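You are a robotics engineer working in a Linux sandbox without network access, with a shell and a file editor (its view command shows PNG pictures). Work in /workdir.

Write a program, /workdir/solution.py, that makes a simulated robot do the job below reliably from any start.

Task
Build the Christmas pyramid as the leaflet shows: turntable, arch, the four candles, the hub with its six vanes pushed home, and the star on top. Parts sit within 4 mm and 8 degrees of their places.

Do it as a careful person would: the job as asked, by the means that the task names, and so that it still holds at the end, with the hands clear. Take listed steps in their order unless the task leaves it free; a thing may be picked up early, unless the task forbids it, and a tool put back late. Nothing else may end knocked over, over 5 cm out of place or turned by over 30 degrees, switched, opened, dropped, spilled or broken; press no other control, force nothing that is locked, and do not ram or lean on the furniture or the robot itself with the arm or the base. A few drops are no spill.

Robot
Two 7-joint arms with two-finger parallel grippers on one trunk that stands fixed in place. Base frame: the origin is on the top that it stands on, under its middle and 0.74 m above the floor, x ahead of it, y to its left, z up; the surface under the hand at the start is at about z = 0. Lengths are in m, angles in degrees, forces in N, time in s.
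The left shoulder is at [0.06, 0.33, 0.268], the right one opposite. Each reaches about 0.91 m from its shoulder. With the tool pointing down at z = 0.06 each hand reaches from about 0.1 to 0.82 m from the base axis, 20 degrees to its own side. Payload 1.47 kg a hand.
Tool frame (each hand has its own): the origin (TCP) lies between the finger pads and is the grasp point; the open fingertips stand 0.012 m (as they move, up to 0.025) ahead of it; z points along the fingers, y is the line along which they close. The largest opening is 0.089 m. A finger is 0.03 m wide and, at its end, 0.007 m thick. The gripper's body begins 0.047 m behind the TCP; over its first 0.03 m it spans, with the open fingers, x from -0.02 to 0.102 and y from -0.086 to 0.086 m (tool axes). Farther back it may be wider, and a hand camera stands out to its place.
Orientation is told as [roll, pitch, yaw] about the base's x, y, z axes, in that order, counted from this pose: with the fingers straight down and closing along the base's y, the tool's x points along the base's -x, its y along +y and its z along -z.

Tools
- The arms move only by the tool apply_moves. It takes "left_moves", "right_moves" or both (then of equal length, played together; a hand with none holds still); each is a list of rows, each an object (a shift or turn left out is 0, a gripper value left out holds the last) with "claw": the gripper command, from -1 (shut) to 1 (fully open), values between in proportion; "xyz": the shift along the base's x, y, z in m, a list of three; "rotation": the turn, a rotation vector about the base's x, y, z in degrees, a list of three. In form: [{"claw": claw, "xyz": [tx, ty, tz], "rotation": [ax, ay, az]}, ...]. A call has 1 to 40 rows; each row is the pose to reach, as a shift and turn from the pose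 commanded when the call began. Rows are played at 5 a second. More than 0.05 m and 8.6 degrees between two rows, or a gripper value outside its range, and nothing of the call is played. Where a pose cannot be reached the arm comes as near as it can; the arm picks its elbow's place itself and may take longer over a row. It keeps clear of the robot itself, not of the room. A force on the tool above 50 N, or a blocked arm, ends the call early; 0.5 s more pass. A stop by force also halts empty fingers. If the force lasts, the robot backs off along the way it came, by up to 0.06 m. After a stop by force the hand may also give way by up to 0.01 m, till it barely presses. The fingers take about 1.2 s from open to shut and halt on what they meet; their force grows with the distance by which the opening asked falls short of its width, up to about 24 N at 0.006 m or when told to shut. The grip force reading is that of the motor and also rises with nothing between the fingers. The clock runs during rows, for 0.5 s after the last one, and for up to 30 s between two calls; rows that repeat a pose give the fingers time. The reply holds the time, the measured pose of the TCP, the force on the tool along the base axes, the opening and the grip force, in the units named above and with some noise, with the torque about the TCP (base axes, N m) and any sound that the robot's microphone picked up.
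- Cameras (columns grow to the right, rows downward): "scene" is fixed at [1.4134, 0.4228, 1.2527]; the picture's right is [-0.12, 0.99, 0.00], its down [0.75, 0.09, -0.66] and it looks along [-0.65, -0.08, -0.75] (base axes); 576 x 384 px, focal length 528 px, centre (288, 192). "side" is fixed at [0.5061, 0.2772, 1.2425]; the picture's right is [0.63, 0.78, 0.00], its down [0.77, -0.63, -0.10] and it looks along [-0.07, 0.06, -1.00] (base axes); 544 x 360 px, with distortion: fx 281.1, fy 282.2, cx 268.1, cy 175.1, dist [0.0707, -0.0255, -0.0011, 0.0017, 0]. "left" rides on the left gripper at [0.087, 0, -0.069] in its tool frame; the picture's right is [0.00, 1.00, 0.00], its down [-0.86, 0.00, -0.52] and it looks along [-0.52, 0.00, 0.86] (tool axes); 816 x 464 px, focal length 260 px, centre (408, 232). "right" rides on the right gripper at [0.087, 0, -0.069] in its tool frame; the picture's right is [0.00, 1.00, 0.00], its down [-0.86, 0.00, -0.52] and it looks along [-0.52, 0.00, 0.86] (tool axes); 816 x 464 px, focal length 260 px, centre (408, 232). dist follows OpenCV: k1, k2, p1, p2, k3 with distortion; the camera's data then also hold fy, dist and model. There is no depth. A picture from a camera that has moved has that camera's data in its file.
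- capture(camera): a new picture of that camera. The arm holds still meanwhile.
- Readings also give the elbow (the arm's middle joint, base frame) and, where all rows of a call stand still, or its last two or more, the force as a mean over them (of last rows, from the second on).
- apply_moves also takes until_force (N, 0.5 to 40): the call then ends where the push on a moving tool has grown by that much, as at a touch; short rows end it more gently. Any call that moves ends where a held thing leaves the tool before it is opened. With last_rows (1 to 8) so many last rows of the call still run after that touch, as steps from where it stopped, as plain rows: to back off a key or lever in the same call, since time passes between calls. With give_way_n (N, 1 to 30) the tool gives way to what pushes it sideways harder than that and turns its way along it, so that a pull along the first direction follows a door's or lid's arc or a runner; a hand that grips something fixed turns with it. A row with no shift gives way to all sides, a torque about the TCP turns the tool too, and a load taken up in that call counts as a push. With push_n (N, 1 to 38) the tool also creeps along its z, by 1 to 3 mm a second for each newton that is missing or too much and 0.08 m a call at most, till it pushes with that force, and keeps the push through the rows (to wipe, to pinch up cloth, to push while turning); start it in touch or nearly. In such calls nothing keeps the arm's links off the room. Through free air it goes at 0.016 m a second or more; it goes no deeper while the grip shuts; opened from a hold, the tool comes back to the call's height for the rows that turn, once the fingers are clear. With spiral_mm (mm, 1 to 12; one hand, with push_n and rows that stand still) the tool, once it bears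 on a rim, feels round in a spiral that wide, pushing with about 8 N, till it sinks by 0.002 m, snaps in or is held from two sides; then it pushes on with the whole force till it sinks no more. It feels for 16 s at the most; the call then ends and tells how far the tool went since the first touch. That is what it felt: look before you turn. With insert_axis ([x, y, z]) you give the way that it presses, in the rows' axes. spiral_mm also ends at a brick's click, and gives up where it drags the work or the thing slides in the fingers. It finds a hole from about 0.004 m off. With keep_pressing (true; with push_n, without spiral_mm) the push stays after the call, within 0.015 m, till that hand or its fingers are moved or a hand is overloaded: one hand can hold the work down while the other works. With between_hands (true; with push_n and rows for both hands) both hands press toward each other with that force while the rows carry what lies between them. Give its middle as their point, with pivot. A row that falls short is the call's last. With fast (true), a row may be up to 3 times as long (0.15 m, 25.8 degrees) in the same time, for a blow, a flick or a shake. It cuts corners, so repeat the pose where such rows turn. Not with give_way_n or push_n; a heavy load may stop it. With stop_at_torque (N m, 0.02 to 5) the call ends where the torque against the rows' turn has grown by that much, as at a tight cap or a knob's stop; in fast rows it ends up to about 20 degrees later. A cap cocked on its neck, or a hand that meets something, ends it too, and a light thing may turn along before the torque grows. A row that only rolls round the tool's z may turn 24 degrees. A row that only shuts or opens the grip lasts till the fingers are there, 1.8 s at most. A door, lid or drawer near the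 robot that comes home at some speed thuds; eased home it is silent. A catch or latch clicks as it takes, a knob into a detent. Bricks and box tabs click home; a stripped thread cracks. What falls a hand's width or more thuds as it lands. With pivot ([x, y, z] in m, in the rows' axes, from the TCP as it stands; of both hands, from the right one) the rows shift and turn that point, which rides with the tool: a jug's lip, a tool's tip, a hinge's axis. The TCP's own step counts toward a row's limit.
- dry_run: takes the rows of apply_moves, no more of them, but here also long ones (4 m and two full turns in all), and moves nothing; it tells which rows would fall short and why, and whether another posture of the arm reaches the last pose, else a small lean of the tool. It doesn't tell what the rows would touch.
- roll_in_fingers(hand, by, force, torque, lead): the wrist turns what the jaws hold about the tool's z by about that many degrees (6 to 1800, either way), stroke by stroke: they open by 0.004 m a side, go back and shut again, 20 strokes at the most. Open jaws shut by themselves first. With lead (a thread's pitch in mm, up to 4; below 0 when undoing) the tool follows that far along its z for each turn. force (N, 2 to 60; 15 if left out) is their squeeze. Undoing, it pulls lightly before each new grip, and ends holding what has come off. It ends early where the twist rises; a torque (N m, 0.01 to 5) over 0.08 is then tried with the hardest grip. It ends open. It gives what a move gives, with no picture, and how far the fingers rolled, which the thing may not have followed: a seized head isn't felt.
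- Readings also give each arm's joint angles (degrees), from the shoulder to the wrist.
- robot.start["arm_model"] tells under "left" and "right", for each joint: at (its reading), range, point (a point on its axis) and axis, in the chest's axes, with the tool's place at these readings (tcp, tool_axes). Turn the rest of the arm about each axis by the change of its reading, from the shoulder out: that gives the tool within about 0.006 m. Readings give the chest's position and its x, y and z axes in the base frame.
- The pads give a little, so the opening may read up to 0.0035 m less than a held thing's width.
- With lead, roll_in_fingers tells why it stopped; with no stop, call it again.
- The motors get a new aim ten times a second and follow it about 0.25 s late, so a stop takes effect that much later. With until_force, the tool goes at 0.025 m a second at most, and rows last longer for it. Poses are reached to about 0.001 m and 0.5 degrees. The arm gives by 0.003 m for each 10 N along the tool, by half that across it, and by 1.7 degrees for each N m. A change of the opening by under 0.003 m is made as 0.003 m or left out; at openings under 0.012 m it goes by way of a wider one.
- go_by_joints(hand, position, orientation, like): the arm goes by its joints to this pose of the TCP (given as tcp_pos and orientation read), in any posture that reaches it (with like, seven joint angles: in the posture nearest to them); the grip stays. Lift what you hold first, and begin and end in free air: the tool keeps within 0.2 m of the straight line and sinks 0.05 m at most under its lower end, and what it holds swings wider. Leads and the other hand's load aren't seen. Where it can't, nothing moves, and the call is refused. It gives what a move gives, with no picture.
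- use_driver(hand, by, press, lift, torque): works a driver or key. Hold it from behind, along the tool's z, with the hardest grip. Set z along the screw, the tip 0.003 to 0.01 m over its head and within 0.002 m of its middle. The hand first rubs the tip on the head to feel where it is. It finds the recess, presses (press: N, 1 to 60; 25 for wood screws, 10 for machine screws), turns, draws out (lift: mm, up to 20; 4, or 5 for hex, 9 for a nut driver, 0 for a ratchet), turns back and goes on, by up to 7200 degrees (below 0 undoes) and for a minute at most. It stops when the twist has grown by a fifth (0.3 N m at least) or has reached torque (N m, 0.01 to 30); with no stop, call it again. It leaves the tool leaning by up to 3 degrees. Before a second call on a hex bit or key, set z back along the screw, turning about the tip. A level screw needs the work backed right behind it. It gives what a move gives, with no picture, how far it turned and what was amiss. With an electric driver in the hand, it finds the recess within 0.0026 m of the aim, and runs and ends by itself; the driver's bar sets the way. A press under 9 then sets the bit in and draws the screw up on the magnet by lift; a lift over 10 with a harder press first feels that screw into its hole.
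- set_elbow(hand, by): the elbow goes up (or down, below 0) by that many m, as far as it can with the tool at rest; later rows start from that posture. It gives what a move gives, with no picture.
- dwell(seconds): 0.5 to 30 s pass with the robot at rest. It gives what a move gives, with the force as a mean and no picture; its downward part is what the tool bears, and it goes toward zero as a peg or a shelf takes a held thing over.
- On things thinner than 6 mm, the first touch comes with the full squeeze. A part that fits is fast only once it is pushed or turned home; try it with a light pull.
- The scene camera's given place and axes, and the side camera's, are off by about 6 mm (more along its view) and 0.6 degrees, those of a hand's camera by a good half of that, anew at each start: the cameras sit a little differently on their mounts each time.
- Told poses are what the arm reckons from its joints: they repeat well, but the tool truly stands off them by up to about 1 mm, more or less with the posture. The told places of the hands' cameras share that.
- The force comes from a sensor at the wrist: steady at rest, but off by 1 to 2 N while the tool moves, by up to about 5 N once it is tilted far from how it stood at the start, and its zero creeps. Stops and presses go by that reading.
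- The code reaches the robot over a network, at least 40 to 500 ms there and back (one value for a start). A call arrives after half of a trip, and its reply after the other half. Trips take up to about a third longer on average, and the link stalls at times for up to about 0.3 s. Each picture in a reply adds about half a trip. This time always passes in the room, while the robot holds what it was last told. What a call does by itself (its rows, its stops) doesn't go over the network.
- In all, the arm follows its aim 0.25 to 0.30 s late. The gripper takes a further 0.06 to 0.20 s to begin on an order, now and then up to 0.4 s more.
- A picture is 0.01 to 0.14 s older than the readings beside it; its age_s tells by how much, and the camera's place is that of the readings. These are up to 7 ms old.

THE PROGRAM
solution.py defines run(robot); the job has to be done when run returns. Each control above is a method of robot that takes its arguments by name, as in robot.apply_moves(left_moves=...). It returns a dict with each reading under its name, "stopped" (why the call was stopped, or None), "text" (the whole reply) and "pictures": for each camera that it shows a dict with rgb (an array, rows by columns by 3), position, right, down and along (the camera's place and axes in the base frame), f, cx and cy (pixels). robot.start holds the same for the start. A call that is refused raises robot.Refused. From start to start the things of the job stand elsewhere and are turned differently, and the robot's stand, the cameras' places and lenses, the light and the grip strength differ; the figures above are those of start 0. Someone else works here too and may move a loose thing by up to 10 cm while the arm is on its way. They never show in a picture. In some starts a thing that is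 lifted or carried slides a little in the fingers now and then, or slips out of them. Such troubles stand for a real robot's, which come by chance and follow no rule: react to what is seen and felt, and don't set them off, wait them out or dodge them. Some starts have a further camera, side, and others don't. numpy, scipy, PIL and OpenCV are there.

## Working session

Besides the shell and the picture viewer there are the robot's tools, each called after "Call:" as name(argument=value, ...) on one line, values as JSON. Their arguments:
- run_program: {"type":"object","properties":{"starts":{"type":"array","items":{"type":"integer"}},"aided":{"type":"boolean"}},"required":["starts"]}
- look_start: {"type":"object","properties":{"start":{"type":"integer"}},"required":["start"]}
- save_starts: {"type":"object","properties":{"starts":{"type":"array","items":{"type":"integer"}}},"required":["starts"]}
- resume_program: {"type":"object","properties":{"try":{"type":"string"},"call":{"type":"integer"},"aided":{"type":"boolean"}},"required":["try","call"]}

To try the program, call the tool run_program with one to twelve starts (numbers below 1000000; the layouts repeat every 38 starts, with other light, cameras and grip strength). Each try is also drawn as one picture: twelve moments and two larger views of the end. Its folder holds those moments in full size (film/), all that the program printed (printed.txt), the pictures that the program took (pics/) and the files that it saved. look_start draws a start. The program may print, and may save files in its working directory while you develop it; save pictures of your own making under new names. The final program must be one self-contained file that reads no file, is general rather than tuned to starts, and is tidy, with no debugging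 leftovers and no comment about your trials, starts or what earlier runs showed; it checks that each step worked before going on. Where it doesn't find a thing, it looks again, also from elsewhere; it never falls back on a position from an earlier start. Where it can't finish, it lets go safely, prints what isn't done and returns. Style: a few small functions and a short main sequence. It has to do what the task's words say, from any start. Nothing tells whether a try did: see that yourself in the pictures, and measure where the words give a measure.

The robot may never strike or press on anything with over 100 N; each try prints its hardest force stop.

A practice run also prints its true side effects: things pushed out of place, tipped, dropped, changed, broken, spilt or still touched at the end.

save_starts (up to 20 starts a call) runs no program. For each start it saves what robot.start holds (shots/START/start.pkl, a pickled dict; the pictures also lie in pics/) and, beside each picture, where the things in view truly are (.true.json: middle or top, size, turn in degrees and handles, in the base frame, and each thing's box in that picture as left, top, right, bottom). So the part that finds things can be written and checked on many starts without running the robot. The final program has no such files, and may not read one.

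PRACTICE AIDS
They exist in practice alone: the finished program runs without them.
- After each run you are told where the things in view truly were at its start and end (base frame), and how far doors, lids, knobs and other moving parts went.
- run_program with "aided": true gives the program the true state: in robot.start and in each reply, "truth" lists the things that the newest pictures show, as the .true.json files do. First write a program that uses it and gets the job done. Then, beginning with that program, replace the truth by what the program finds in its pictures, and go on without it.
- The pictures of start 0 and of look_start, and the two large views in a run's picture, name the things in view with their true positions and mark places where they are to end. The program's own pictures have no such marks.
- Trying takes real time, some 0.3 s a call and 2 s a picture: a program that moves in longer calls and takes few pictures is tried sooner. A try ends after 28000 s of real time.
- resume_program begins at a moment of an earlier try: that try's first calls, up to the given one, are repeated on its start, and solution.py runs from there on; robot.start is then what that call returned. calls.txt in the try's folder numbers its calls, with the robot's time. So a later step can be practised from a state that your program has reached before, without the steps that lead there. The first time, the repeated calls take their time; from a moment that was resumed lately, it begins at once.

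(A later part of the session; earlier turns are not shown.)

View /workdir/tmp/m_scene_0.png

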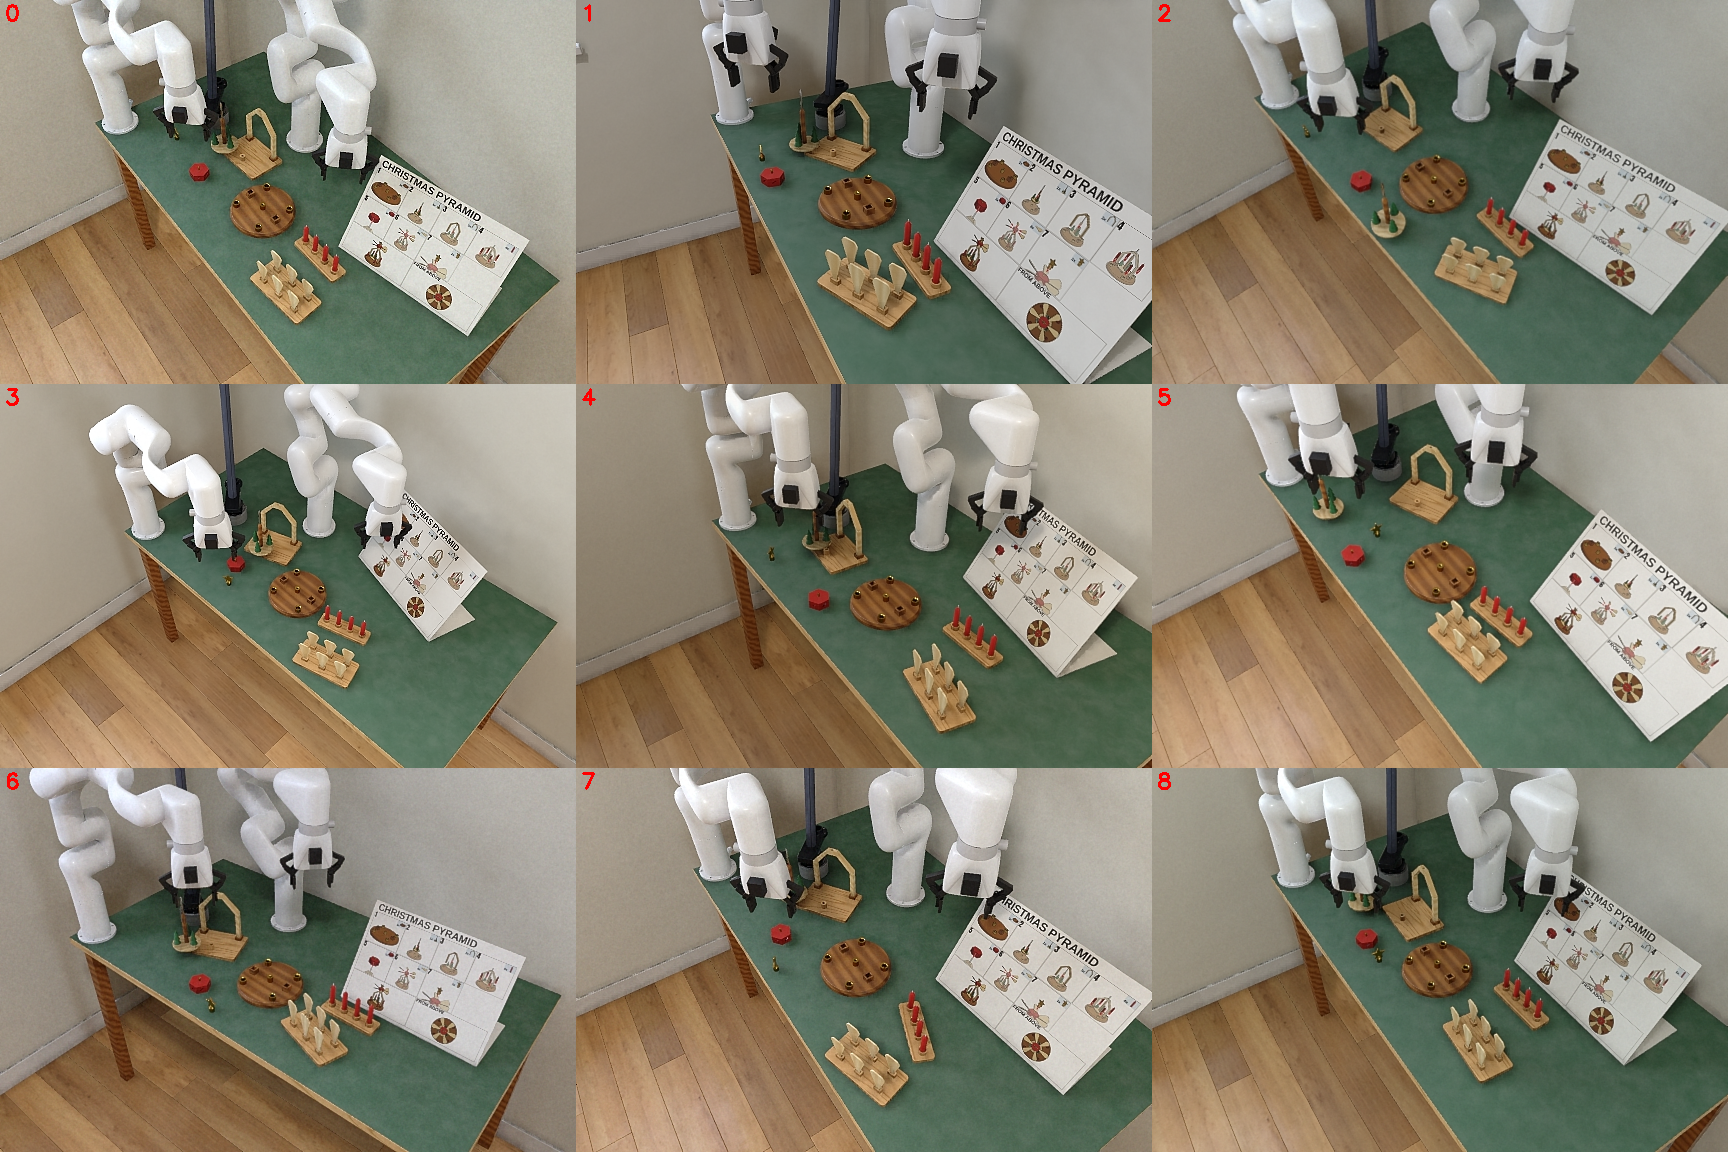

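Call:
look_start(start=2)

```text
time_s: 0.0
left_tcp_pos: [0.3846, 0.4639, 0.3502]
left_orientation: [-0.1, 0.0, -0.1]
left_force: [0.0, 0.0, 0.0]
left_wrist_torque: [0.0, 0.0, 0.0]
left_width: 0.0887
left_gripper_force: 0.0
left_joint angles: [-61.4, -29.1, 29.1, 120.1, 13.8, 86.0, 143.5]
left_elbow: [0.0331, 0.228, 0.5461]
right_tcp_pos: [0.462, 0.0246, 0.2839]
right_orientation: [0.0, 0.0, 0.0]
right_force: [0.0, 0.0, 0.0]
right_wrist_torque: [0.0, 0.0, 0.0]
right_width: 0.0887
right_gripper_force: 0.0
right_joint angles: [33.3, 11.5, 9.1, 93.7, -1.9, 75.0, -137.3]
right_elbow: [0.1471, -0.2629, 0.5449]
chest position: [0.0001, 0.0, 0.2681]
chest axes: [[1.0, -0.0002, 0.0], [0.0002, 1.0, 0.0], [0.0, 0.0, 1.0]]
pictures: runs/003_start2/pics/000_scene.png, runs/003_start2/pics/000_right.png, runs/003_start2/pics/000_left.png, runs/003_start2/pics/000_side.png
```

View /workdir/runs/003_start2/pics/000_right.png

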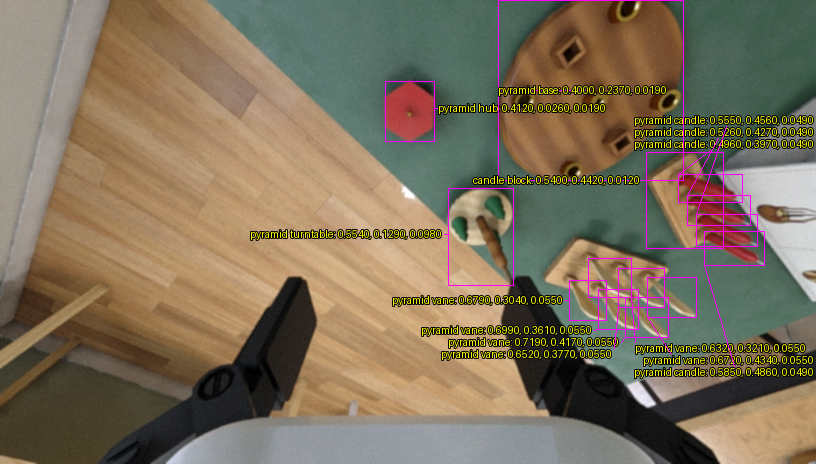

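View /workdir/tmp/m_scene_9.png

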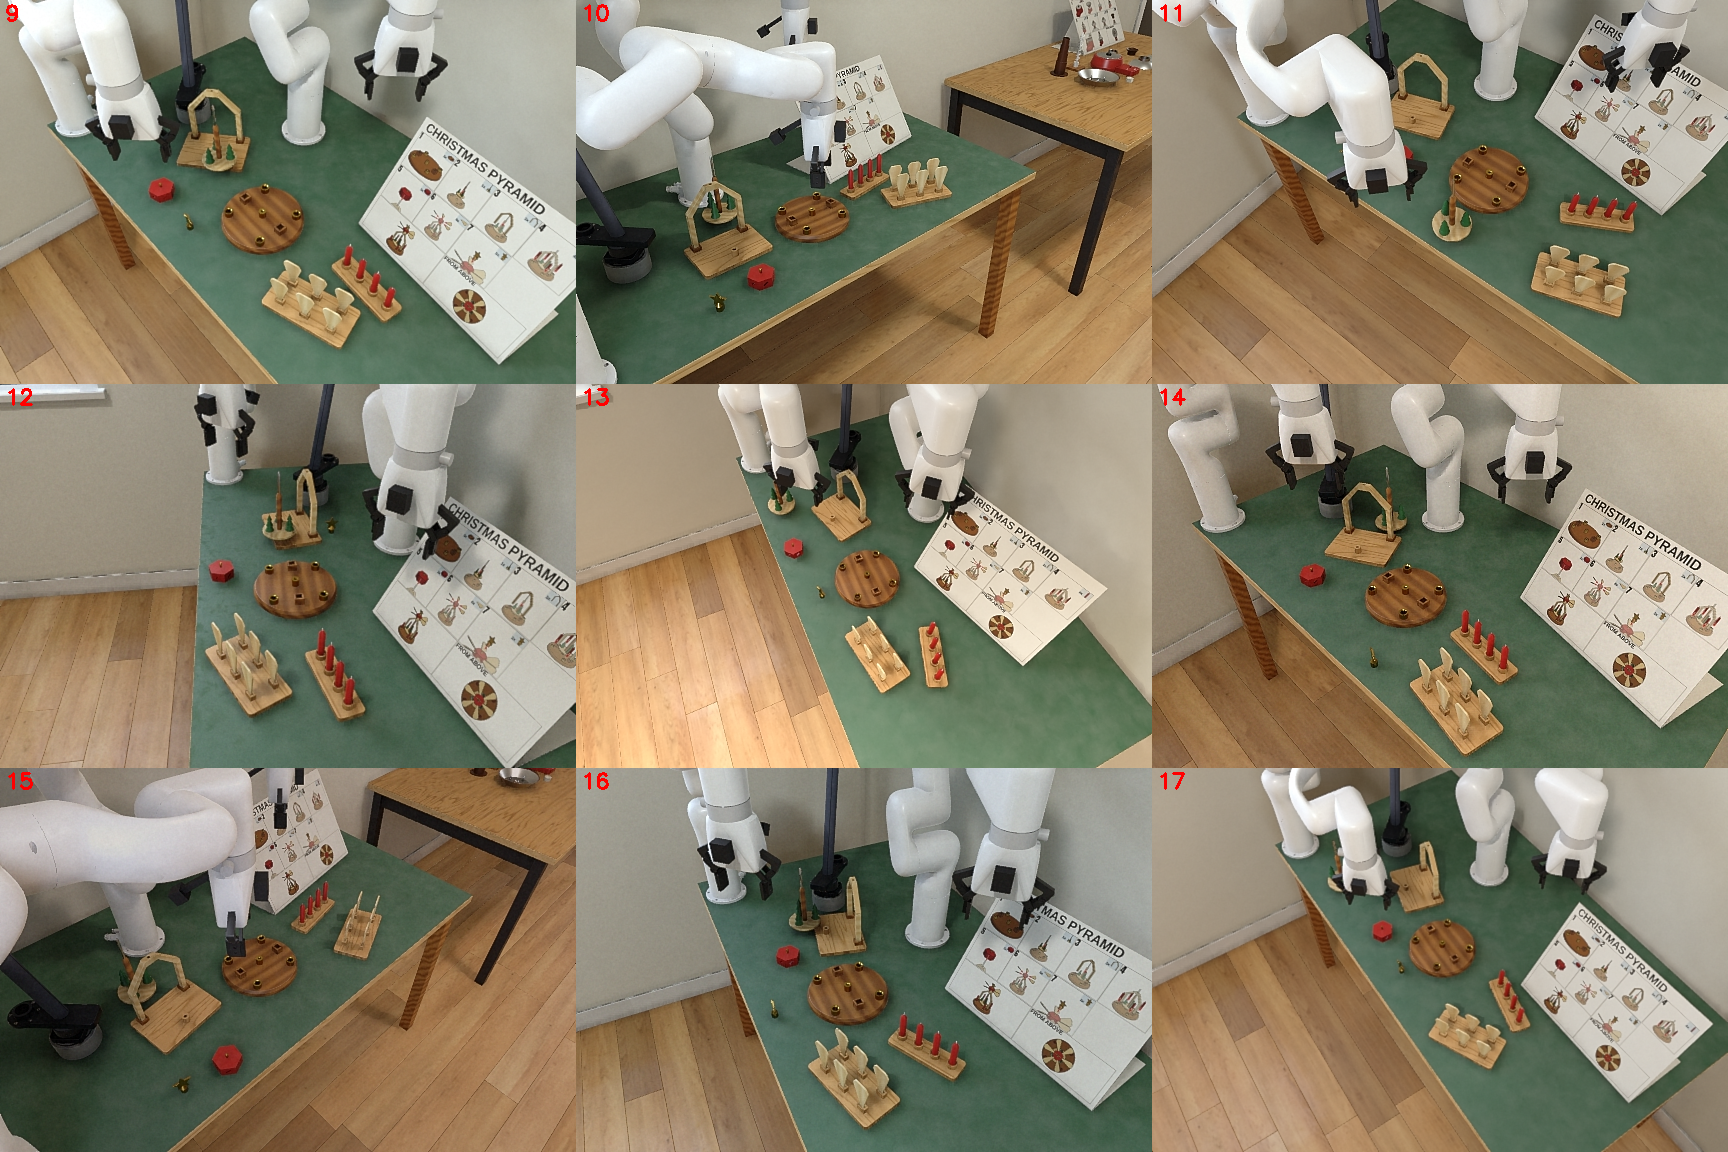

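```bash
cd /workdir; python3 - <<'E'
import json,glob
seen={}
for f in glob.glob('shots/*/pics/*.true.json'):
    d=json.load(open(f))
    for k in d:
        if k not in('time_s','things'): print('key',k)
    for t in d['things']:
        key=(t['name'],tuple(t['size']),tuple(sorted(t.keys())))
        seen.setdefault(key,[]).append(t)
for k,v in seen.items(): print(k[0],k[1],len(v),v[0])
E
```

```text
pyramid turntable (0.092, 0.092, 0.196) 94 {'name': 'pyramid turntable', 'centre': [0.196, 0.11, 0.11], 'size': [0.092, 0.092, 0.196], 'yaw': 130.0, 'tilt': 0, 'foot_top_z': [0.012, 0.208], 'box': [174, 249, 208, 284]}
pyramid arch (0.14, 0.014, 0.164) 82 {'name': 'pyramid arch', 'centre': [0.13, 0.174, 0.094], 'size': [0.14, 0.014, 0.164], 'yaw': 61.0, 'tilt': 0, 'foot_top_z': [0.012, 0.176], 'box': [137, 228, 163, 289]}
pyramid hub (0.056, 0.065, 0.038) 139 {'name': 'pyramid hub', 'centre': [0.262, 0.019, 0.019], 'size': [0.056, 0.065, 0.038], 'yaw': 56.0, 'tilt': 0, 'foot_top_z': [0.0, 0.039], 'box': [218, 271, 243, 293]}
pyramid star (0.04, 0.016, 0.051) 107 {'name': 'pyramid star', 'centre': [0.346, -0.002, 0.026], 'size': [0.04, 0.016, 0.051], 'yaw': -101.0, 'tilt': 0, 'foot_top_z': [0.0, 0.051], 'box': [257, 262, 263, 277]}
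pyramid vane (0.086, 0.042, 0.003) 851 {'name': 'pyramid vane', 'centre': [0.669, 0.252, 0.055], 'size': [0.086, 0.042, 0.003], 'yaw': -32.0, 'tilt': 93, 'foot_top_z': [0.012, 0.098], 'box': [299, 126, 304, 143]}
pyramid candle (0.014, 0.014, 0.074) 589 {'name': 'pyramid candle', 'centre': [0.517, 0.331, 0.049], 'size': [0.014, 0.014, 0.074], 'yaw': 60.0, 'tilt': 0, 'foot_top_z': [0.012, 0.086], 'box': [244, 137, 248, 150]}
leaflet (0.42, 0.193, 0.265) 116 {'name': 'leaflet', 'centre': [0.37, 0.644, 0.133], 'size': [0.42, 0.193, 0.265], 'yaw': 26.0, 'tilt': 0, 'foot_top_z': [0.0, 0.265], 'box': [59, -15, 217, 165]}
candle block (0.17, 0.055, 0.024) 100 {'name': 'candle block', 'centre': [0.549, 0.385, 0.012], 'size': [0.17, 0.055, 0.024], 'yaw': 60.0, 'tilt': 0, 'foot_top_z': [0.0, 0.024], 'box': [236, 108, 256, 157]}
pyramid turntable (0.092, 0.092, 0.196) 58 {'name': 'pyramid turntable', 'centre': [0.196, 0.11, 0.11], 'size': [0.092, 0.092, 0.196], 'yaw': 130.0, 'tilt': 0, 'foot_top_z': [0.012, 0.208]}
pyramid arch (0.14, 0.014, 0.164) 70 {'name': 'pyramid arch', 'centre': [0.13, 0.174, 0.094], 'size': [0.14, 0.014, 0.164], 'yaw': 61.0, 'tilt': 0, 'foot_top_z': [0.012, 0.176]}
pyramid hub (0.056, 0.065, 0.038) 13 {'name': 'pyramid hub', 'centre': [0.262, 0.019, 0.019], 'size': [0.056, 0.065, 0.038], 'yaw': 56.0, 'tilt': 0, 'foot_top_z': [0.0, 0.039]}
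pyramid star (0.04, 0.016, 0.051) 45 {'name': 'pyramid star', 'centre': [0.346, -0.002, 0.026], 'size': [0.04, 0.016, 0.051], 'yaw': -101.0, 'tilt': 0, 'foot_top_z': [0.0, 0.051]}
pyramid vane (0.086, 0.042, 0.003) 61 {'name': 'pyramid vane', 'centre': [0.7, 0.303, 0.055], 'size': [0.086, 0.042, 0.003], 'yaw': -32.0, 'tilt': 93, 'foot_top_z': [0.012, 0.098]}
pyramid candle (0.014, 0.014, 0.074) 19 {'name': 'pyramid candle', 'centre': [0.489, 0.36, 0.049], 'size': [0.014, 0.014, 0.074], 'yaw': 52.0, 'tilt': 0, 'foot_top_z': [0.012, 0.086]}
pyramid base (0.2, 0.2, 0.038) 68 {'name': 'pyramid base', 'centre': [0.4, 0.237, 0.019], 'size': [0.2, 0.2, 0.038], 'yaw': 45.0, 'tilt': 0, 'foot_top_z': [0.0, 0.038], 'box': [259, 152, 299, 196]}
leaflet (0.42, 0.193, 0.265) 4 {'name': 'leaflet', 'centre': [0.335, 0.6, 0.133], 'size': [0.42, 0.193, 0.265], 'yaw': 31.0, 'tilt': 0, 'foot_top_z': [0.0, 0.265]}
parts board (0.18, 0.13, 0.03) 16 {'name': 'parts board', 'centre': [0.198, 0.067, 0.015], 'size': [0.18, 0.13, 0.03], 'yaw': 58.0, 'tilt': 0, 'foot_top_z': [0.0, 0.03], 'box': [343, 182, 415, 241]}
```

```bash
cd /workdir; mkdir -p dev; cat > dev/base.py <<'E'
import numpy as np, cv2, pickle, time
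from scipy.spatial.transform import Rotation as Rot
R0 = np.diag([-1.0, 1.0, -1.0])
def rpy2R(o): return Rot.from_euler('xyz', o, degrees=True).as_matrix() @ R0
def R2rpy(R): return Rot.from_matrix(R @ R0).as_euler('xyz', degrees=True)
def rotv(v): return Rot.from_rotvec(np.radians(v)).as_matrix()
def Rz(a): return rotv([0,0,a])
def Ry(a): return rotv([0,a,0])
def Rx(a): return rotv([a,0,0])
def tool(yaw, pitch=0, roll=0): return Rz(yaw) @ Ry(pitch) @ Rx(roll) @ R0
class Bot:
    def __init__(s, robot):
        s.r = robot; s.last = robot.start; s.n = 0; s.log = []
        s.cmd = {h: s.pose(h) for h in ('left', 'right')}
    def pose(s, h): return np.array(s.last[h + '_tcp_pos']), rpy2R(s.last[h + '_orientation'])
    def keep(s, rep, tag=''):
        s.last = rep
        print('--', tag, 't', rep['time_s'], 'stopped', rep['stopped'], 'pics', list(rep.get('pictures') or {}))
        return rep
    def move(s, h, p=None, R=None, claw=None, step=0.04, dang=8.0, hold=0, **kw):
        p0, Q0 = s.cmd[h]
        p = p0 if p is None else np.array(p, float); R = Q0 if R is None else R
        rv = Rot.from_matrix(R @ Q0.T).as_rotvec(degrees=True)
        n = int(max(1, np.ceil(np.linalg.norm(p - p0) / step), np.ceil(np.linalg.norm(rv) / dang)))
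        rows = []
        for i in list(range(1, n + 1)) + [n] * hold:
            row = {'xyz': ((p - p0) * i / n).tolist(), 'rotation': (rv * i / n).tolist()}
            if claw is not None: row['claw'] = claw
            rows.append(row)
        rep = s.keep(s.r.apply_moves(**{h + '_moves': rows}, **kw), 'move ' + h)
        s.cmd[h] = (p, R) if not rep['stopped'] else s.pose(h)
        print('   ', rep[h + '_tcp_pos'], rep[h + '_orientation'], 'F', rep[h + '_force'], 'w', rep[h + '_width'], 'q', rep[h + '_joint angles'])
        return rep
    def joints(s, h, p, R, like=None):
        kw = {} if like is None else {'like': list(like)}
        rep = s.keep(s.r.go_by_joints(hand=h, position=list(map(float, p)), orientation=R2rpy(R).tolist(), **kw), 'joints ' + h)
        s.cmd[h] = s.pose(h)
        print('   ', rep[h + '_tcp_pos'], rep[h + '_orientation'], 'q', rep[h + '_joint angles'])
        return rep
    def snap(s, cam, tag=''):
        rep = s.keep(s.r.capture(camera=cam), 'cap ' + cam + ' ' + tag)
        pickle.dump(rep, open(f'cap_{s.n:03d}_{tag}.pkl', 'wb')); s.n += 1
        return rep['pictures'][cam]
CAM_P = np.array([0.087, 0, -0.069])
def view(target, dist, yaw, elev):
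    "tool pose whose camera looks at target from dist, heading yaw, elev degrees below level"
    R = tool(yaw, elev - 59)
    d = Rz(yaw) @ np.array([np.cos(np.radians(elev)), 0, -np.sin(np.radians(elev))])
    return np.array(target) - dist * d - R @ CAM_P, R
E
cat > dev/ex1.py <<'E'
def run(robot):
    import os
    print(os.getcwd(), os.listdir('.'), [a for a in dir(robot) if not a.startswith('_')])
    b = Bot(robot)
    print(robot.start.get('truth'))
    rep = b.move('left', [0.45, 0.42, 0.36])
    print(rep['text']); print({k: v for k, v in rep.items() if k not in ('pictures', 'text')})
    rep = b.move('right', [0.35, -0.1, 0.35])
    # leaflet
    c = np.array([0.539, 0.702, 0.133]); n = np.array([np.sin(np.radians(55)), -np.cos(np.radians(55)), 0]); u = np.array([np.cos(np.radians(55)), np.sin(np.radians(55)), 0])
    b.move('left', [0.55, 0.42, 0.38], tool(-100))
    b.move('left', [0.6, 0.45, 0.38], tool(-215))
    for k, (off, z, d) in enumerate([(0, 0.14, 0.26), (-0.1, 0.17, 0.2), (0.05, 0.17, 0.2)]):
        p, R = view(c + off * u + [0, 0, z - 0.133], d, -215, 45)
        print(p)
        b.move('left', p, R)
        b.snap('left', 'leaf')
    b.snap('scene')
E
cat dev/base.py dev/ex1.py > solution.py
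```

```text
(no output)
```

Call:
run_program(starts=[0], aided=true)

```text
start 0: the program crashed; ended at 14 s after 6 calls; force stops 0; side effects: none; picture: runs/004_start0/film.png
truly, at the start (base frame, m): pyramid turntable middle [0.151, 0.069, 0.11], turned -40.0 degrees; pyramid arch middle [0.134, 0.191, 0.094], turned 48.0 degrees; pyramid hub middle [0.272, 0.009, 0.019], turned 10.0 degrees; pyramid star middle [0.114, -0.109, 0.026], turned 44.0 degrees; pyramid vane middle [0.65, 0.277, 0.055], turned -40.0 degrees; pyramid vane middle [0.689, 0.323, 0.055], turned -40.0 degrees; pyramid vane middle [0.727, 0.369, 0.055], turned -40.0 degrees; pyramid vane middle [0.612, 0.309, 0.055], turned -40.0 degrees; pyramid vane middle [0.65, 0.355, 0.055], turned -40.0 degrees; pyramid vane middle [0.689, 0.401, 0.055], turned -40.0 degrees; pyramid candle middle [0.504, 0.378, 0.049], turned 45.0 degrees; pyramid candle middle [0.533, 0.408, 0.049], turned 45.0 degrees; pyramid candle middle [0.563, 0.438, 0.049], turned 45.0 degrees; pyramid candle middle [0.592, 0.468, 0.049], turned 45.0 degrees; candle block middle [0.548, 0.423, 0.012], turned 45.0 degrees; leaflet middle [0.539, 0.702, 0.133], turned 55.0 degrees
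truly, at the end (base frame, m): pyramid turntable middle [0.151, 0.069, 0.11], turned -40.0 degrees; pyramid arch middle [0.134, 0.191, 0.094], turned 48.0 degrees; pyramid hub middle [0.272, 0.009, 0.019], turned 10.0 degrees; pyramid star middle [0.114, -0.109, 0.026], turned 44.0 degrees; pyramid vane middle [0.65, 0.277, 0.055], turned -40.0 degrees; pyramid vane middle [0.689, 0.323, 0.055], turned -40.0 degrees; pyramid vane middle [0.727, 0.369, 0.055], turned -40.0 degrees; pyramid vane middle [0.612, 0.309, 0.055], turned -40.0 degrees; pyramid vane middle [0.65, 0.355, 0.055], turned -40.0 degrees; pyramid vane middle [0.689, 0.401, 0.055], turned -40.0 degrees; pyramid candle middle [0.504, 0.378, 0.049], turned 45.0 degrees; pyramid candle middle [0.533, 0.408, 0.049], turned 45.0 degrees; pyramid candle middle [0.563, 0.438, 0.049], turned 45.0 degrees; pyramid candle middle [0.592, 0.468, 0.049], turned 45.0 degrees; leaflet middle [0.539, 0.702, 0.133], turned 55.0 degrees; candle block middle [0.548, 0.423, 0.012], turned 45.0 degrees
 {'name': 'pyramid vane', 'centre': [0.65, 0.355, 0.055], 'size': [0.086, 0.042, 0.003], 'yaw': -40.0, 'tilt': 93, 'foot_top_z': [0.012, 0.098]}, {'name': 'pyramid vane', 'centre': [0.689, 0.401, 0.055], 'size': [0.086, 0.042, 0.003], 'yaw': -40.0, 'tilt': 93, 'foot_top_z': [0.012, 0.098]}, {'name': 'pyramid candle', 'centre': [0.504, 0.378, 0.049], 'size': [0.014, 0.014, 0.074], 'yaw': 45.0, 'tilt': 0, 'foot_top_z': [0.012, 0.086]}, {'name': 'pyramid candle', 'centre': [0.533, 0.408, 0.049], 'size': [0.014, 0.014, 0.074], 'yaw': 45.0, 'tilt': 0, 'foot_top_z': [0.012, 0.086]}, {'name': 'pyramid candle', 'centre': [0.563, 0.438, 0.049], 'size': [0.014, 0.014, 0.074], 'yaw': 45.0, 'tilt': 0, 'foot_top_z': [0.012, 0.086]}, {'name':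 'pyramid candle', 'centre': [0.592, 0.468, 0.049], 'size': [0.014, 0.014, 0.074], 'yaw': 45.0, 'tilt': 0, 'foot_top_z': [0.012, 0.086]}, {'name': 'pyramid base', 'centre': [0.4, 0.237, 0.019], 'size': [0.2, 0.2, 0.038], 'yaw': 45.0, 'tilt': 0, 'foot_top_z': [0.0, 0.038]}, {'name': 'candle block', 'centre': [0.548, 0.423, 0.012], 'size': [0.17, 0.055, 0.024], 'yaw': 45.0, 'tilt': 0, 'foot_top_z': [0.0, 0.024]}]}
-- move right t 3.7 stopped None pics []
    [0.3501, -0.0991, 0.3498] [0.0, 0.0, 0.0] F [0.3, -0.2, 0.0] w 0.0887 q [37.9, -20.7, 0.5, 117.6, 0.2, 83.2, -141.6]
-- move left t 7.1 stopped None pics []
    [0.5497, 0.4195, 0.3796] [0.1, 0.1, -100.3] F [-0.1, 0.0, 0.0] w 0.0887 q [-34.5, 5.4, 26.0, 86.1, -2.5, 88.9, 71.1]
-- move left t 10.8 stopped None pics []
    [0.6, 0.4501, 0.3796] [0.0, 0.0, 144.6] F [-0.1, 0.1, -0.3] w 0.0887 q [-39.7, 20.9, 37.3, 69.0, -12.5, 94.0, -40.5]
[0.60677617 0.65454262 0.27794456]
-- move left t 13.5 stopped None pics []
    [0.6075, 0.6544, 0.2786] [-0.1, -13.8, 144.9] F [0.2, 0.1, -0.2] w 0.0887 q [-34.8, 48.3, 23.9, 39.4, -29.3, 102.3, -56.7]
Traceback (most recent call last):
  File "solution.py", line 66, in run
    b.snap('left', 'leaf')
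    ~~~~~~^^^^^^^^^^^^^^^^
  File "solution.py", line 41, in snap
    rep = s.keep(s.r.capture(camera=cam), 'cap ' + cam + ' ' + tag)
  File "solution.py", line 18, in keep
    print('--', tag, 't', rep['time_s'], 'stopped', rep['stopped'], 'pics', list(rep.get('pictures') or {}))
                          ~~~^^^^^^^^^^
KeyError: 'time_s'
```

```bash
cd /workdir; head -c 2500 runs/004_start0/printed.txt | cut -c1-600; ls runs/004_start0 runs/004_start0/*/; cat runs/004_start0/calls.txt | cut -c1-200
python3 - <<'E'
import re
s=open('dev/base.py').read()
s=s.replace("""        rep = s.keep(s.r.capture(camera=cam), 'cap ' + cam + ' ' + tag)
        pickle.dump(rep, open""","""        rep = s.r.capture(camera=cam); print('cap', s.n, cam, tag, list(rep))
        rep['read'] = {k: v for k, v in s.last.items() if k != 'pictures'}
        pickle.dump(rep, open""")
open('dev/base.py','w').write(s)
s=open('dev/ex1.py').read()
s=s.replace("    print(robot.start.get('truth'))\n","").replace("not in ('pictures', 'text')","not in ('pictures', 'text','truth')")
open('dev/ex1.py','w').write(s)
E
cat dev/base.py dev/ex1.py > solution.py
```

```text
/workdir/runs/004_start0 ['.link', 'solution.py', 'printed.txt', 'pics'] ['Refused', 'start']
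[{'name': 'pyramid turntable', 'centre': [0.151, 0.069, 0.11], 'size': [0.092, 0.092, 0.196], 'yaw': -40.0, 'tilt': 0, 'foot_top_z': [0.012, 0.208]}, {'name': 'pyramid arch', 'centre': [0.134, 0.191, 0.094], 'size': [0.14, 0.014, 0.164], 'yaw': 48.0, 'tilt': 0, 'foot_top_z': [0.012, 0.176]}, {'name': 'pyramid hub', 'centre': [0.272, 0.009, 0.019], 'size': [0.056, 0.065, 0.038], 'yaw': 10.0, 'tilt': 0, 'foot_top_z': [0.0, 0.039]}, {'name': 'pyramid star', 'centre': [0.114, -0.109, 0.026], 'size': [0.04, 0.016, 0.051], 'yaw': 44.0, 'tilt': 0, 'foot_top_z': [0.0, 0.051]}, {'name': 'pyramid vane',
-- move left t 1.4 stopped None pics []
    [0.4496, 0.4201, 0.3603] [0.2, -0.2, 0.1] F [-0.2, 
runs/004_start0:
calls.txt
film
film.png
pics
printed.txt
solution.py

runs/004_start0/film/:
00_0s.png
01_0s.png
02_7s.png
03_7s.png
04_7s.png
05_7s.png
06_13s.png
07_13s.png
08_13s.png
09_13s.png
10_14s.png
11_14s.png

runs/004_start0/pics/:
000_left.json
000_left.png
000_right.json
000_right.png
000_scene.json
000_scene.png
000_side.json
000_side.png
008_left.json
008_left.png
1 1.4 s apply_moves
2 3.7 s apply_moves
3 7.1 s apply_moves
4 10.8 s apply_moves
5 13.5 s apply_moves
6 13.6 s capture
```

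Call:
run_program(starts=[0], aided=true)

```text
start 0: the program ran to its end; ended at 17 s after 11 calls; force stops 0; side effects: none; picture: runs/005_start0/film.png
truly, at the start (base frame, m): pyramid turntable middle [0.151, 0.069, 0.11], turned -40.0 degrees; pyramid arch middle [0.134, 0.191, 0.094], turned 48.0 degrees; pyramid hub middle [0.272, 0.009, 0.019], turned 10.0 degrees; pyramid star middle [0.114, -0.109, 0.026], turned 44.0 degrees; pyramid vane middle [0.65, 0.277, 0.055], turned -40.0 degrees; pyramid vane middle [0.689, 0.323, 0.055], turned -40.0 degrees; pyramid vane middle [0.727, 0.369, 0.055], turned -40.0 degrees; pyramid vane middle [0.612, 0.309, 0.055], turned -40.0 degrees; pyramid vane middle [0.65, 0.355, 0.055], turned -40.0 degrees; pyramid vane middle [0.689, 0.401, 0.055], turned -40.0 degrees; pyramid candle middle [0.504, 0.378, 0.049], turned 45.0 degrees; pyramid candle middle [0.533, 0.408, 0.049], turned 45.0 degrees; pyramid candle middle [0.563, 0.438, 0.049], turned 45.0 degrees; pyramid candle middle [0.592, 0.468, 0.049], turned 45.0 degrees; candle block middle [0.548, 0.423, 0.012], turned 45.0 degrees; leaflet middle [0.539, 0.702, 0.133], turned 55.0 degrees
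truly, at the end (base frame, m): pyramid turntable middle [0.151, 0.069, 0.11], turned -40.0 degrees; pyramid arch middle [0.134, 0.191, 0.094], turned 48.0 degrees; pyramid hub middle [0.272, 0.009, 0.019], turned 10.0 degrees; pyramid star middle [0.114, -0.109, 0.026], turned 44.0 degrees; pyramid vane middle [0.65, 0.277, 0.055], turned -40.0 degrees; pyramid vane middle [0.689, 0.323, 0.055], turned -40.0 degrees; pyramid vane middle [0.727, 0.369, 0.055], turned -40.0 degrees; pyramid vane middle [0.612, 0.309, 0.055], turned -40.0 degrees; pyramid vane middle [0.65, 0.355, 0.055], turned -40.0 degrees; pyramid vane middle [0.689, 0.401, 0.055], turned -40.0 degrees; pyramid candle middle [0.504, 0.378, 0.049], turned 45.0 degrees; pyramid candle middle [0.533, 0.408, 0.049], turned 45.0 degrees; pyramid candle middle [0.563, 0.438, 0.049], turned 45.0 degrees; pyramid candle middle [0.592, 0.468, 0.049], turned 45.0 degrees; leaflet middle [0.539, 0.702, 0.133], turned 55.0 degrees; candle block middle [0.548, 0.423, 0.012], turned 45.0 degrees
1, 0.0]
right_width: 0.0887
right_gripper_force: 0.1
right_joint angles: [42.6, 3.3, 6.0, 102.6, -0.4, 74.1, -131.4]
right_elbow: [0.1069, -0.2792, 0.5569]
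left joints allow a turn about the tool's z of: [340.0, -20.0]
chest position: [0.0, -0.0, 0.2681]
chest axes: [[1.0, 0.0, 0.0], [0.0, 1.0, 0.0], [0.0, 0.0, 1.0]]
{'stopped': None, 'time_s': 1.4, 'left_tcp_pos': [0.4497, 0.42, 0.36], 'left_orientation': [0.2, -0.2, 0.1], 'left_force': [-0.1, 0.0, 0.0], 'left_wrist_torque': [0.0, -0.03, 0.01], 'left_width': 0.0887, 'left_gripper_force': 0.1, 'left_joint angles': [-44.4, -17.2, 26.3, 110.8, 7.4, 84.5, 160.2], 'left_elbow': [0.0469, 0.2841, 0.562], 'right_tcp_pos': [0.3897, 0.0405, 0.2914], 'right_orientation': [0.0, 0.0, 0.0], 'right_force': [0.0, 0.1, 0.0], 'right_wrist_torque': [-0.02, -0.01, 0.0], 'right_width': 0.0887, 'right_gripper_force': 0.1, 'right_joint angles': [42.6, 3.3, 6.0, 102.6, -0.4, 74.1, -131.4], 'right_elbow': [0.1069, -0.2792, 0.5569], "left joints allow a turn about the tool's z of": [340.0, -20.0], 'chest position': [0.0, -0.0, 0.2681], 'chest axes': [[1.0, 0.0, 0.0], [0.0, 1.0, 0.0], [0.0, 0.0, 1.0]]}
-- move right t 3.7 stopped None pics []
    [0.3507, -0.0987, 0.3499] [0.0, 0.0, 0.0] F [0.1, -0.1, 0.2] w 0.0887 q [37.9, -20.6, 0.5, 117.4, 0.2, 83.2, -141.6]
-- move left t 7.0 stopped None pics []
    [0.5501, 0.4194, 0.3791] [-0.1, 0.0, -100.3] F [-0.1, -0.1, -0.1] w 0.0887 q [-34.4, 5.7, 26.0, 85.8, -2.6, 89.1, 71.3]
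-- move left t 10.7 stopped None pics []
    [0.6003, 0.4496, 0.38] [-0.1, 0.0, 145.0] F [-0.5, 0.0, -0.2] w 0.0887 q [-39.7, 20.9, 37.6, 69.0, -12.7, 94.0, -39.9]
[0.60677617 0.65454262 0.27794456]
-- move left t 12.6 stopped None pics []
    [0.6067, 0.6541, 0.2785] [0.1, -13.7, 145.0] F [0.0, 0.2, -0.1] w 0.0887 q [-34.9, 48.5, 24.2, 39.1, -29.3, 102.7, -56.6]
cap 0 left leaf ['stopped', 'text', 'taken', 'truth', 'pictures']
[0.51466485 0.5969622  0.26551816]
-- move left t 14.2 stopped None pics []
    [0.5144, 0.5971, 0.2654] [0.0, -13.9, 145.0] F [0.2, 0.3, 0.3] w 0.0887 q [-53.0, 18.0, 33.3, 90.3, -21.3, 83.3, -51.2]
cap 1 left leaf ['stopped', 'text', 'taken', 'truth', 'pictures']
[0.60070131 0.71983501 0.26551816]
-- move left t 16.2 stopped None pics []
    [0.5934, 0.7093, 0.265] [0.0, -13.8, 145.0] F [-0.1, 0.1, -0.2] w 0.0887 q [-35.1, 58.4, 22.8, 22.9, -32.3, 106.6, -64.2]
cap 2 left leaf ['stopped', 'text', 'taken', 'truth', 'pictures']
cap 3 scene  ['stopped', 'text', 'taken', 'truth', 'pictures']
```

```bash
cd /workdir; ls runs/005_start0/pics; python3 - <<'E'
import pickle, cv2, glob
from PIL import Image
for i,f in enumerate(sorted(glob.glob('runs/005_start0/cap_*leaf.pkl'))):
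    d=pickle.load(open(f,'rb')); print(d['text'], d['taken'])
    im=d['pictures']['left']['rgb']
    Image.fromarray(cv2.resize(im,None,fx=2,fy=2,interpolation=cv2.INTER_CUBIC)).save(f'tmp/leaf{i}.png')
E
```

```text
000_left.json
000_left.png
000_right.json
000_right.png
000_scene.json
000_scene.png
000_side.json
000_side.png
008_left.json
008_left.png
010_left.json
010_left.png
012_left.json
012_left.png
013_scene.json
013_scene.png
taken 
taken 
taken 
```

View /workdir/tmp/leaf0.png

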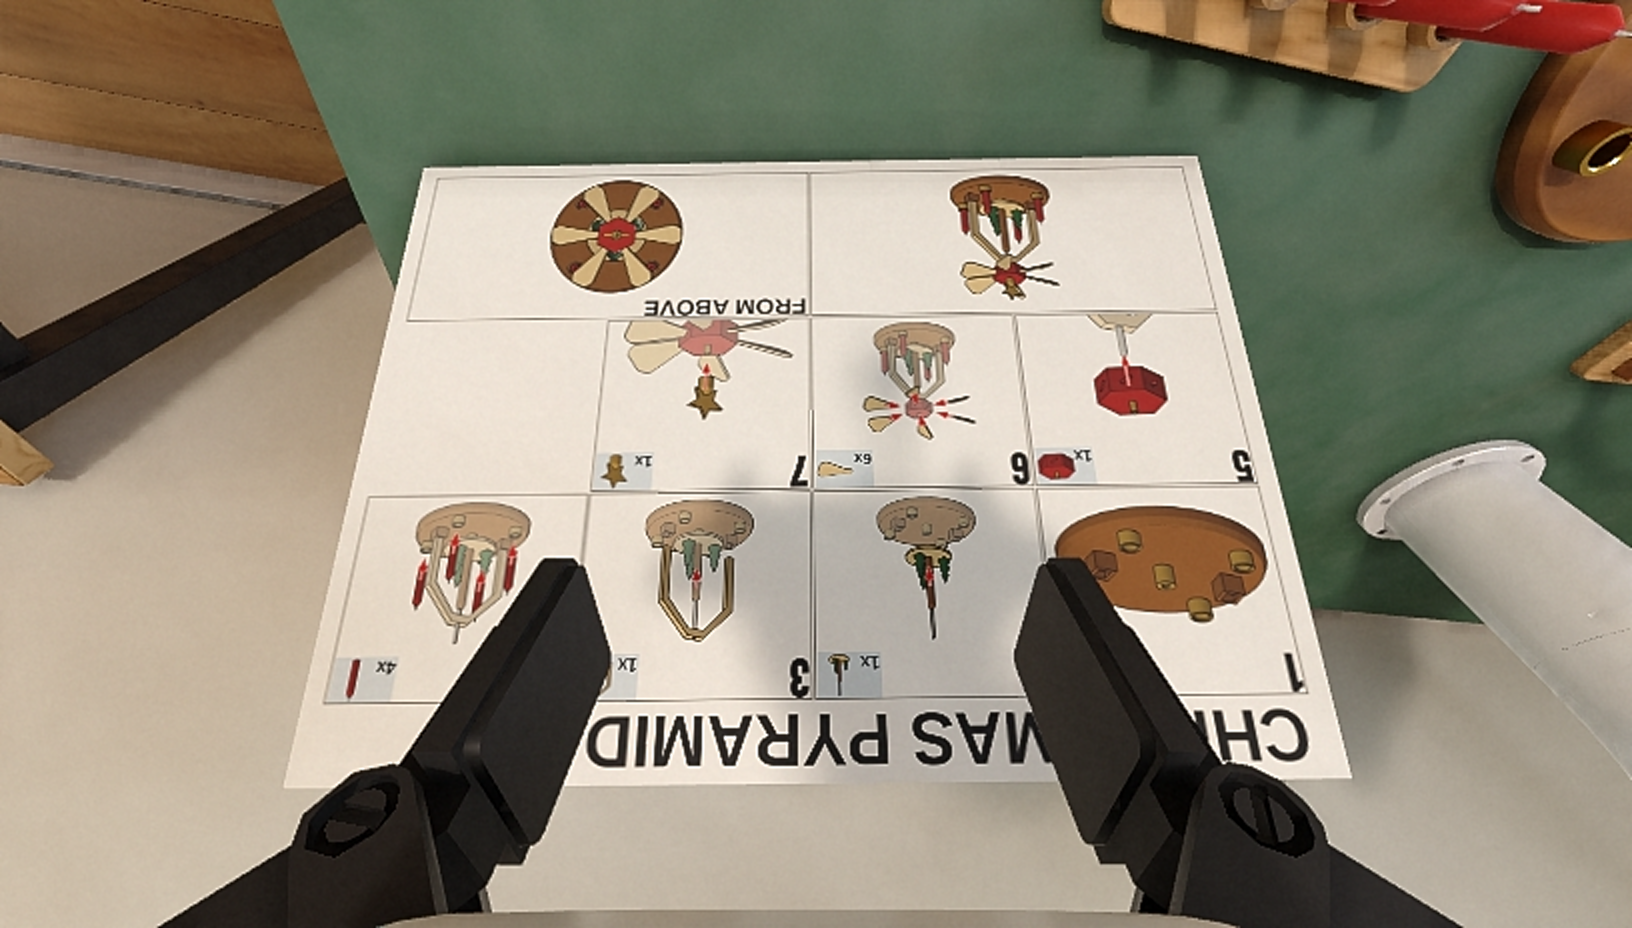

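View /workdir/tmp/leaf1.png

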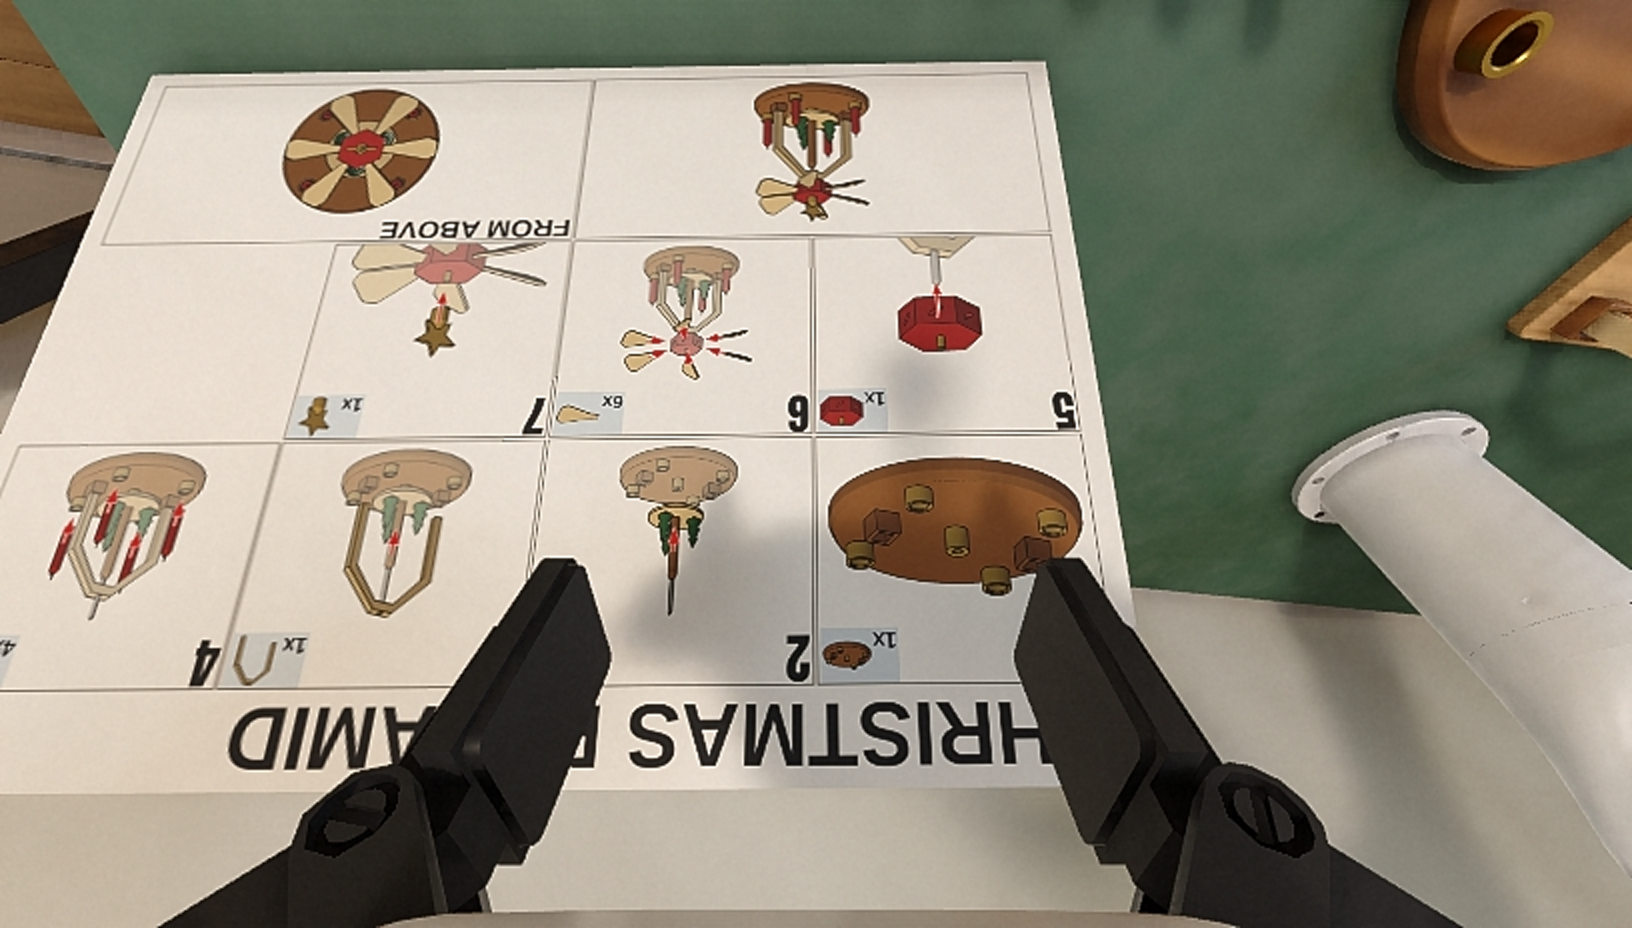

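```bash
cd /workdir; cat > dev/ex2.py <<'E'
def look(b, h, tgt, dist, yaw, elev, tag, up=None):
    p, R = view(tgt, dist, yaw, elev)
    if up is not None:
        p0, _ = b.cmd[h]
        b.move(h, [p0[0], p0[1], max(up, p0[2])])
        b.move(h, [p[0], p[1], max(up, p[2])], R)
    b.move(h, p, R, hold=1)
    b.snap(h, tag)
def run(robot):
    b = Bot(robot)
    b.move('left', [0.35, 0.45, 0.36])
    # hub
    hub = [0.412, 0.026, 0.015]
    look(b, 'right', hub, 0.10, 29, 80, 'hub', up=0.3)
    look(b, 'right', hub, 0.10, 29, 45, 'hub')
    look(b, 'right', hub, 0.12, 29, 30, 'hub')
    look(b, 'right', hub, 0.10, -31, 45, 'hub', up=0.15)
    look(b, 'right', hub, 0.10, -91, 45, 'hub')
    star = [0.236, -0.185, 0.025]
    look(b, 'right', star, 0.11, -46, 40, 'star', up=0.2)
    look(b, 'right', star, 0.11, -46, 80, 'star')
    look(b, 'right', star, 0.11, -136, 45, 'star', up=0.16)
    tt = [0.554, 0.129, 0.1]
    look(b, 'right', [0.554, 0.129, 0.12], 0.2, 0, 60, 'tt', up=0.3)
    b.move('right', [0.40, 0.05, 0.3], tool(25))
    b.move('right', [0.42, 0.065, 0.16], tool(25, -20), hold=1); b.snap('right', 'tt')
    b.move('right', [0.45, 0.08, 0.09], tool(25, -25), hold=1); b.snap('right', 'tt')
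    b.move('right', [0.40, 0.05, 0.3], tool(25))
    b.move('right', [0.30, -0.2, 0.3], tool(0))
    base = [0.4, 0.237, 0.03]
    look(b, 'left', base, 0.15, -45, 85, 'base', up=0.33)
    look(b, 'left', base, 0.15, -135, 85, 'base')
    look(b, 'left', base, 0.15, -225, 85, 'base')
    look(b, 'left', base, 0.17, -225, 50, 'base')
    arch = [0.141, 0.098, 0.1]
    look(b, 'left', [0.141, 0.098, 0.176], 0.10, -127, 85, 'arch', up=0.3)
    look(b, 'left', [0.141, 0.098, 0.14], 0.17, -217, 55, 'arch', up=0.32)
    v = [0.676, 0.369, 0.06]
    look(b, 'left', v, 0.15, -19, 85, 'vane', up=0.33)
    look(b, 'left', v, 0.17, -109, 50, 'vane')
    look(b, 'left', v, 0.17, -19, 50, 'vane')
    c = [0.54, 0.442, 0.06]
    look(b, 'left', c, 0.13, -45, 50, 'cand', up=0.3)
    b.move('left', [0.45, 0.4, 0.3])
E
cat dev/base.py dev/ex2.py > solution.py
```

```text
(no output)
```

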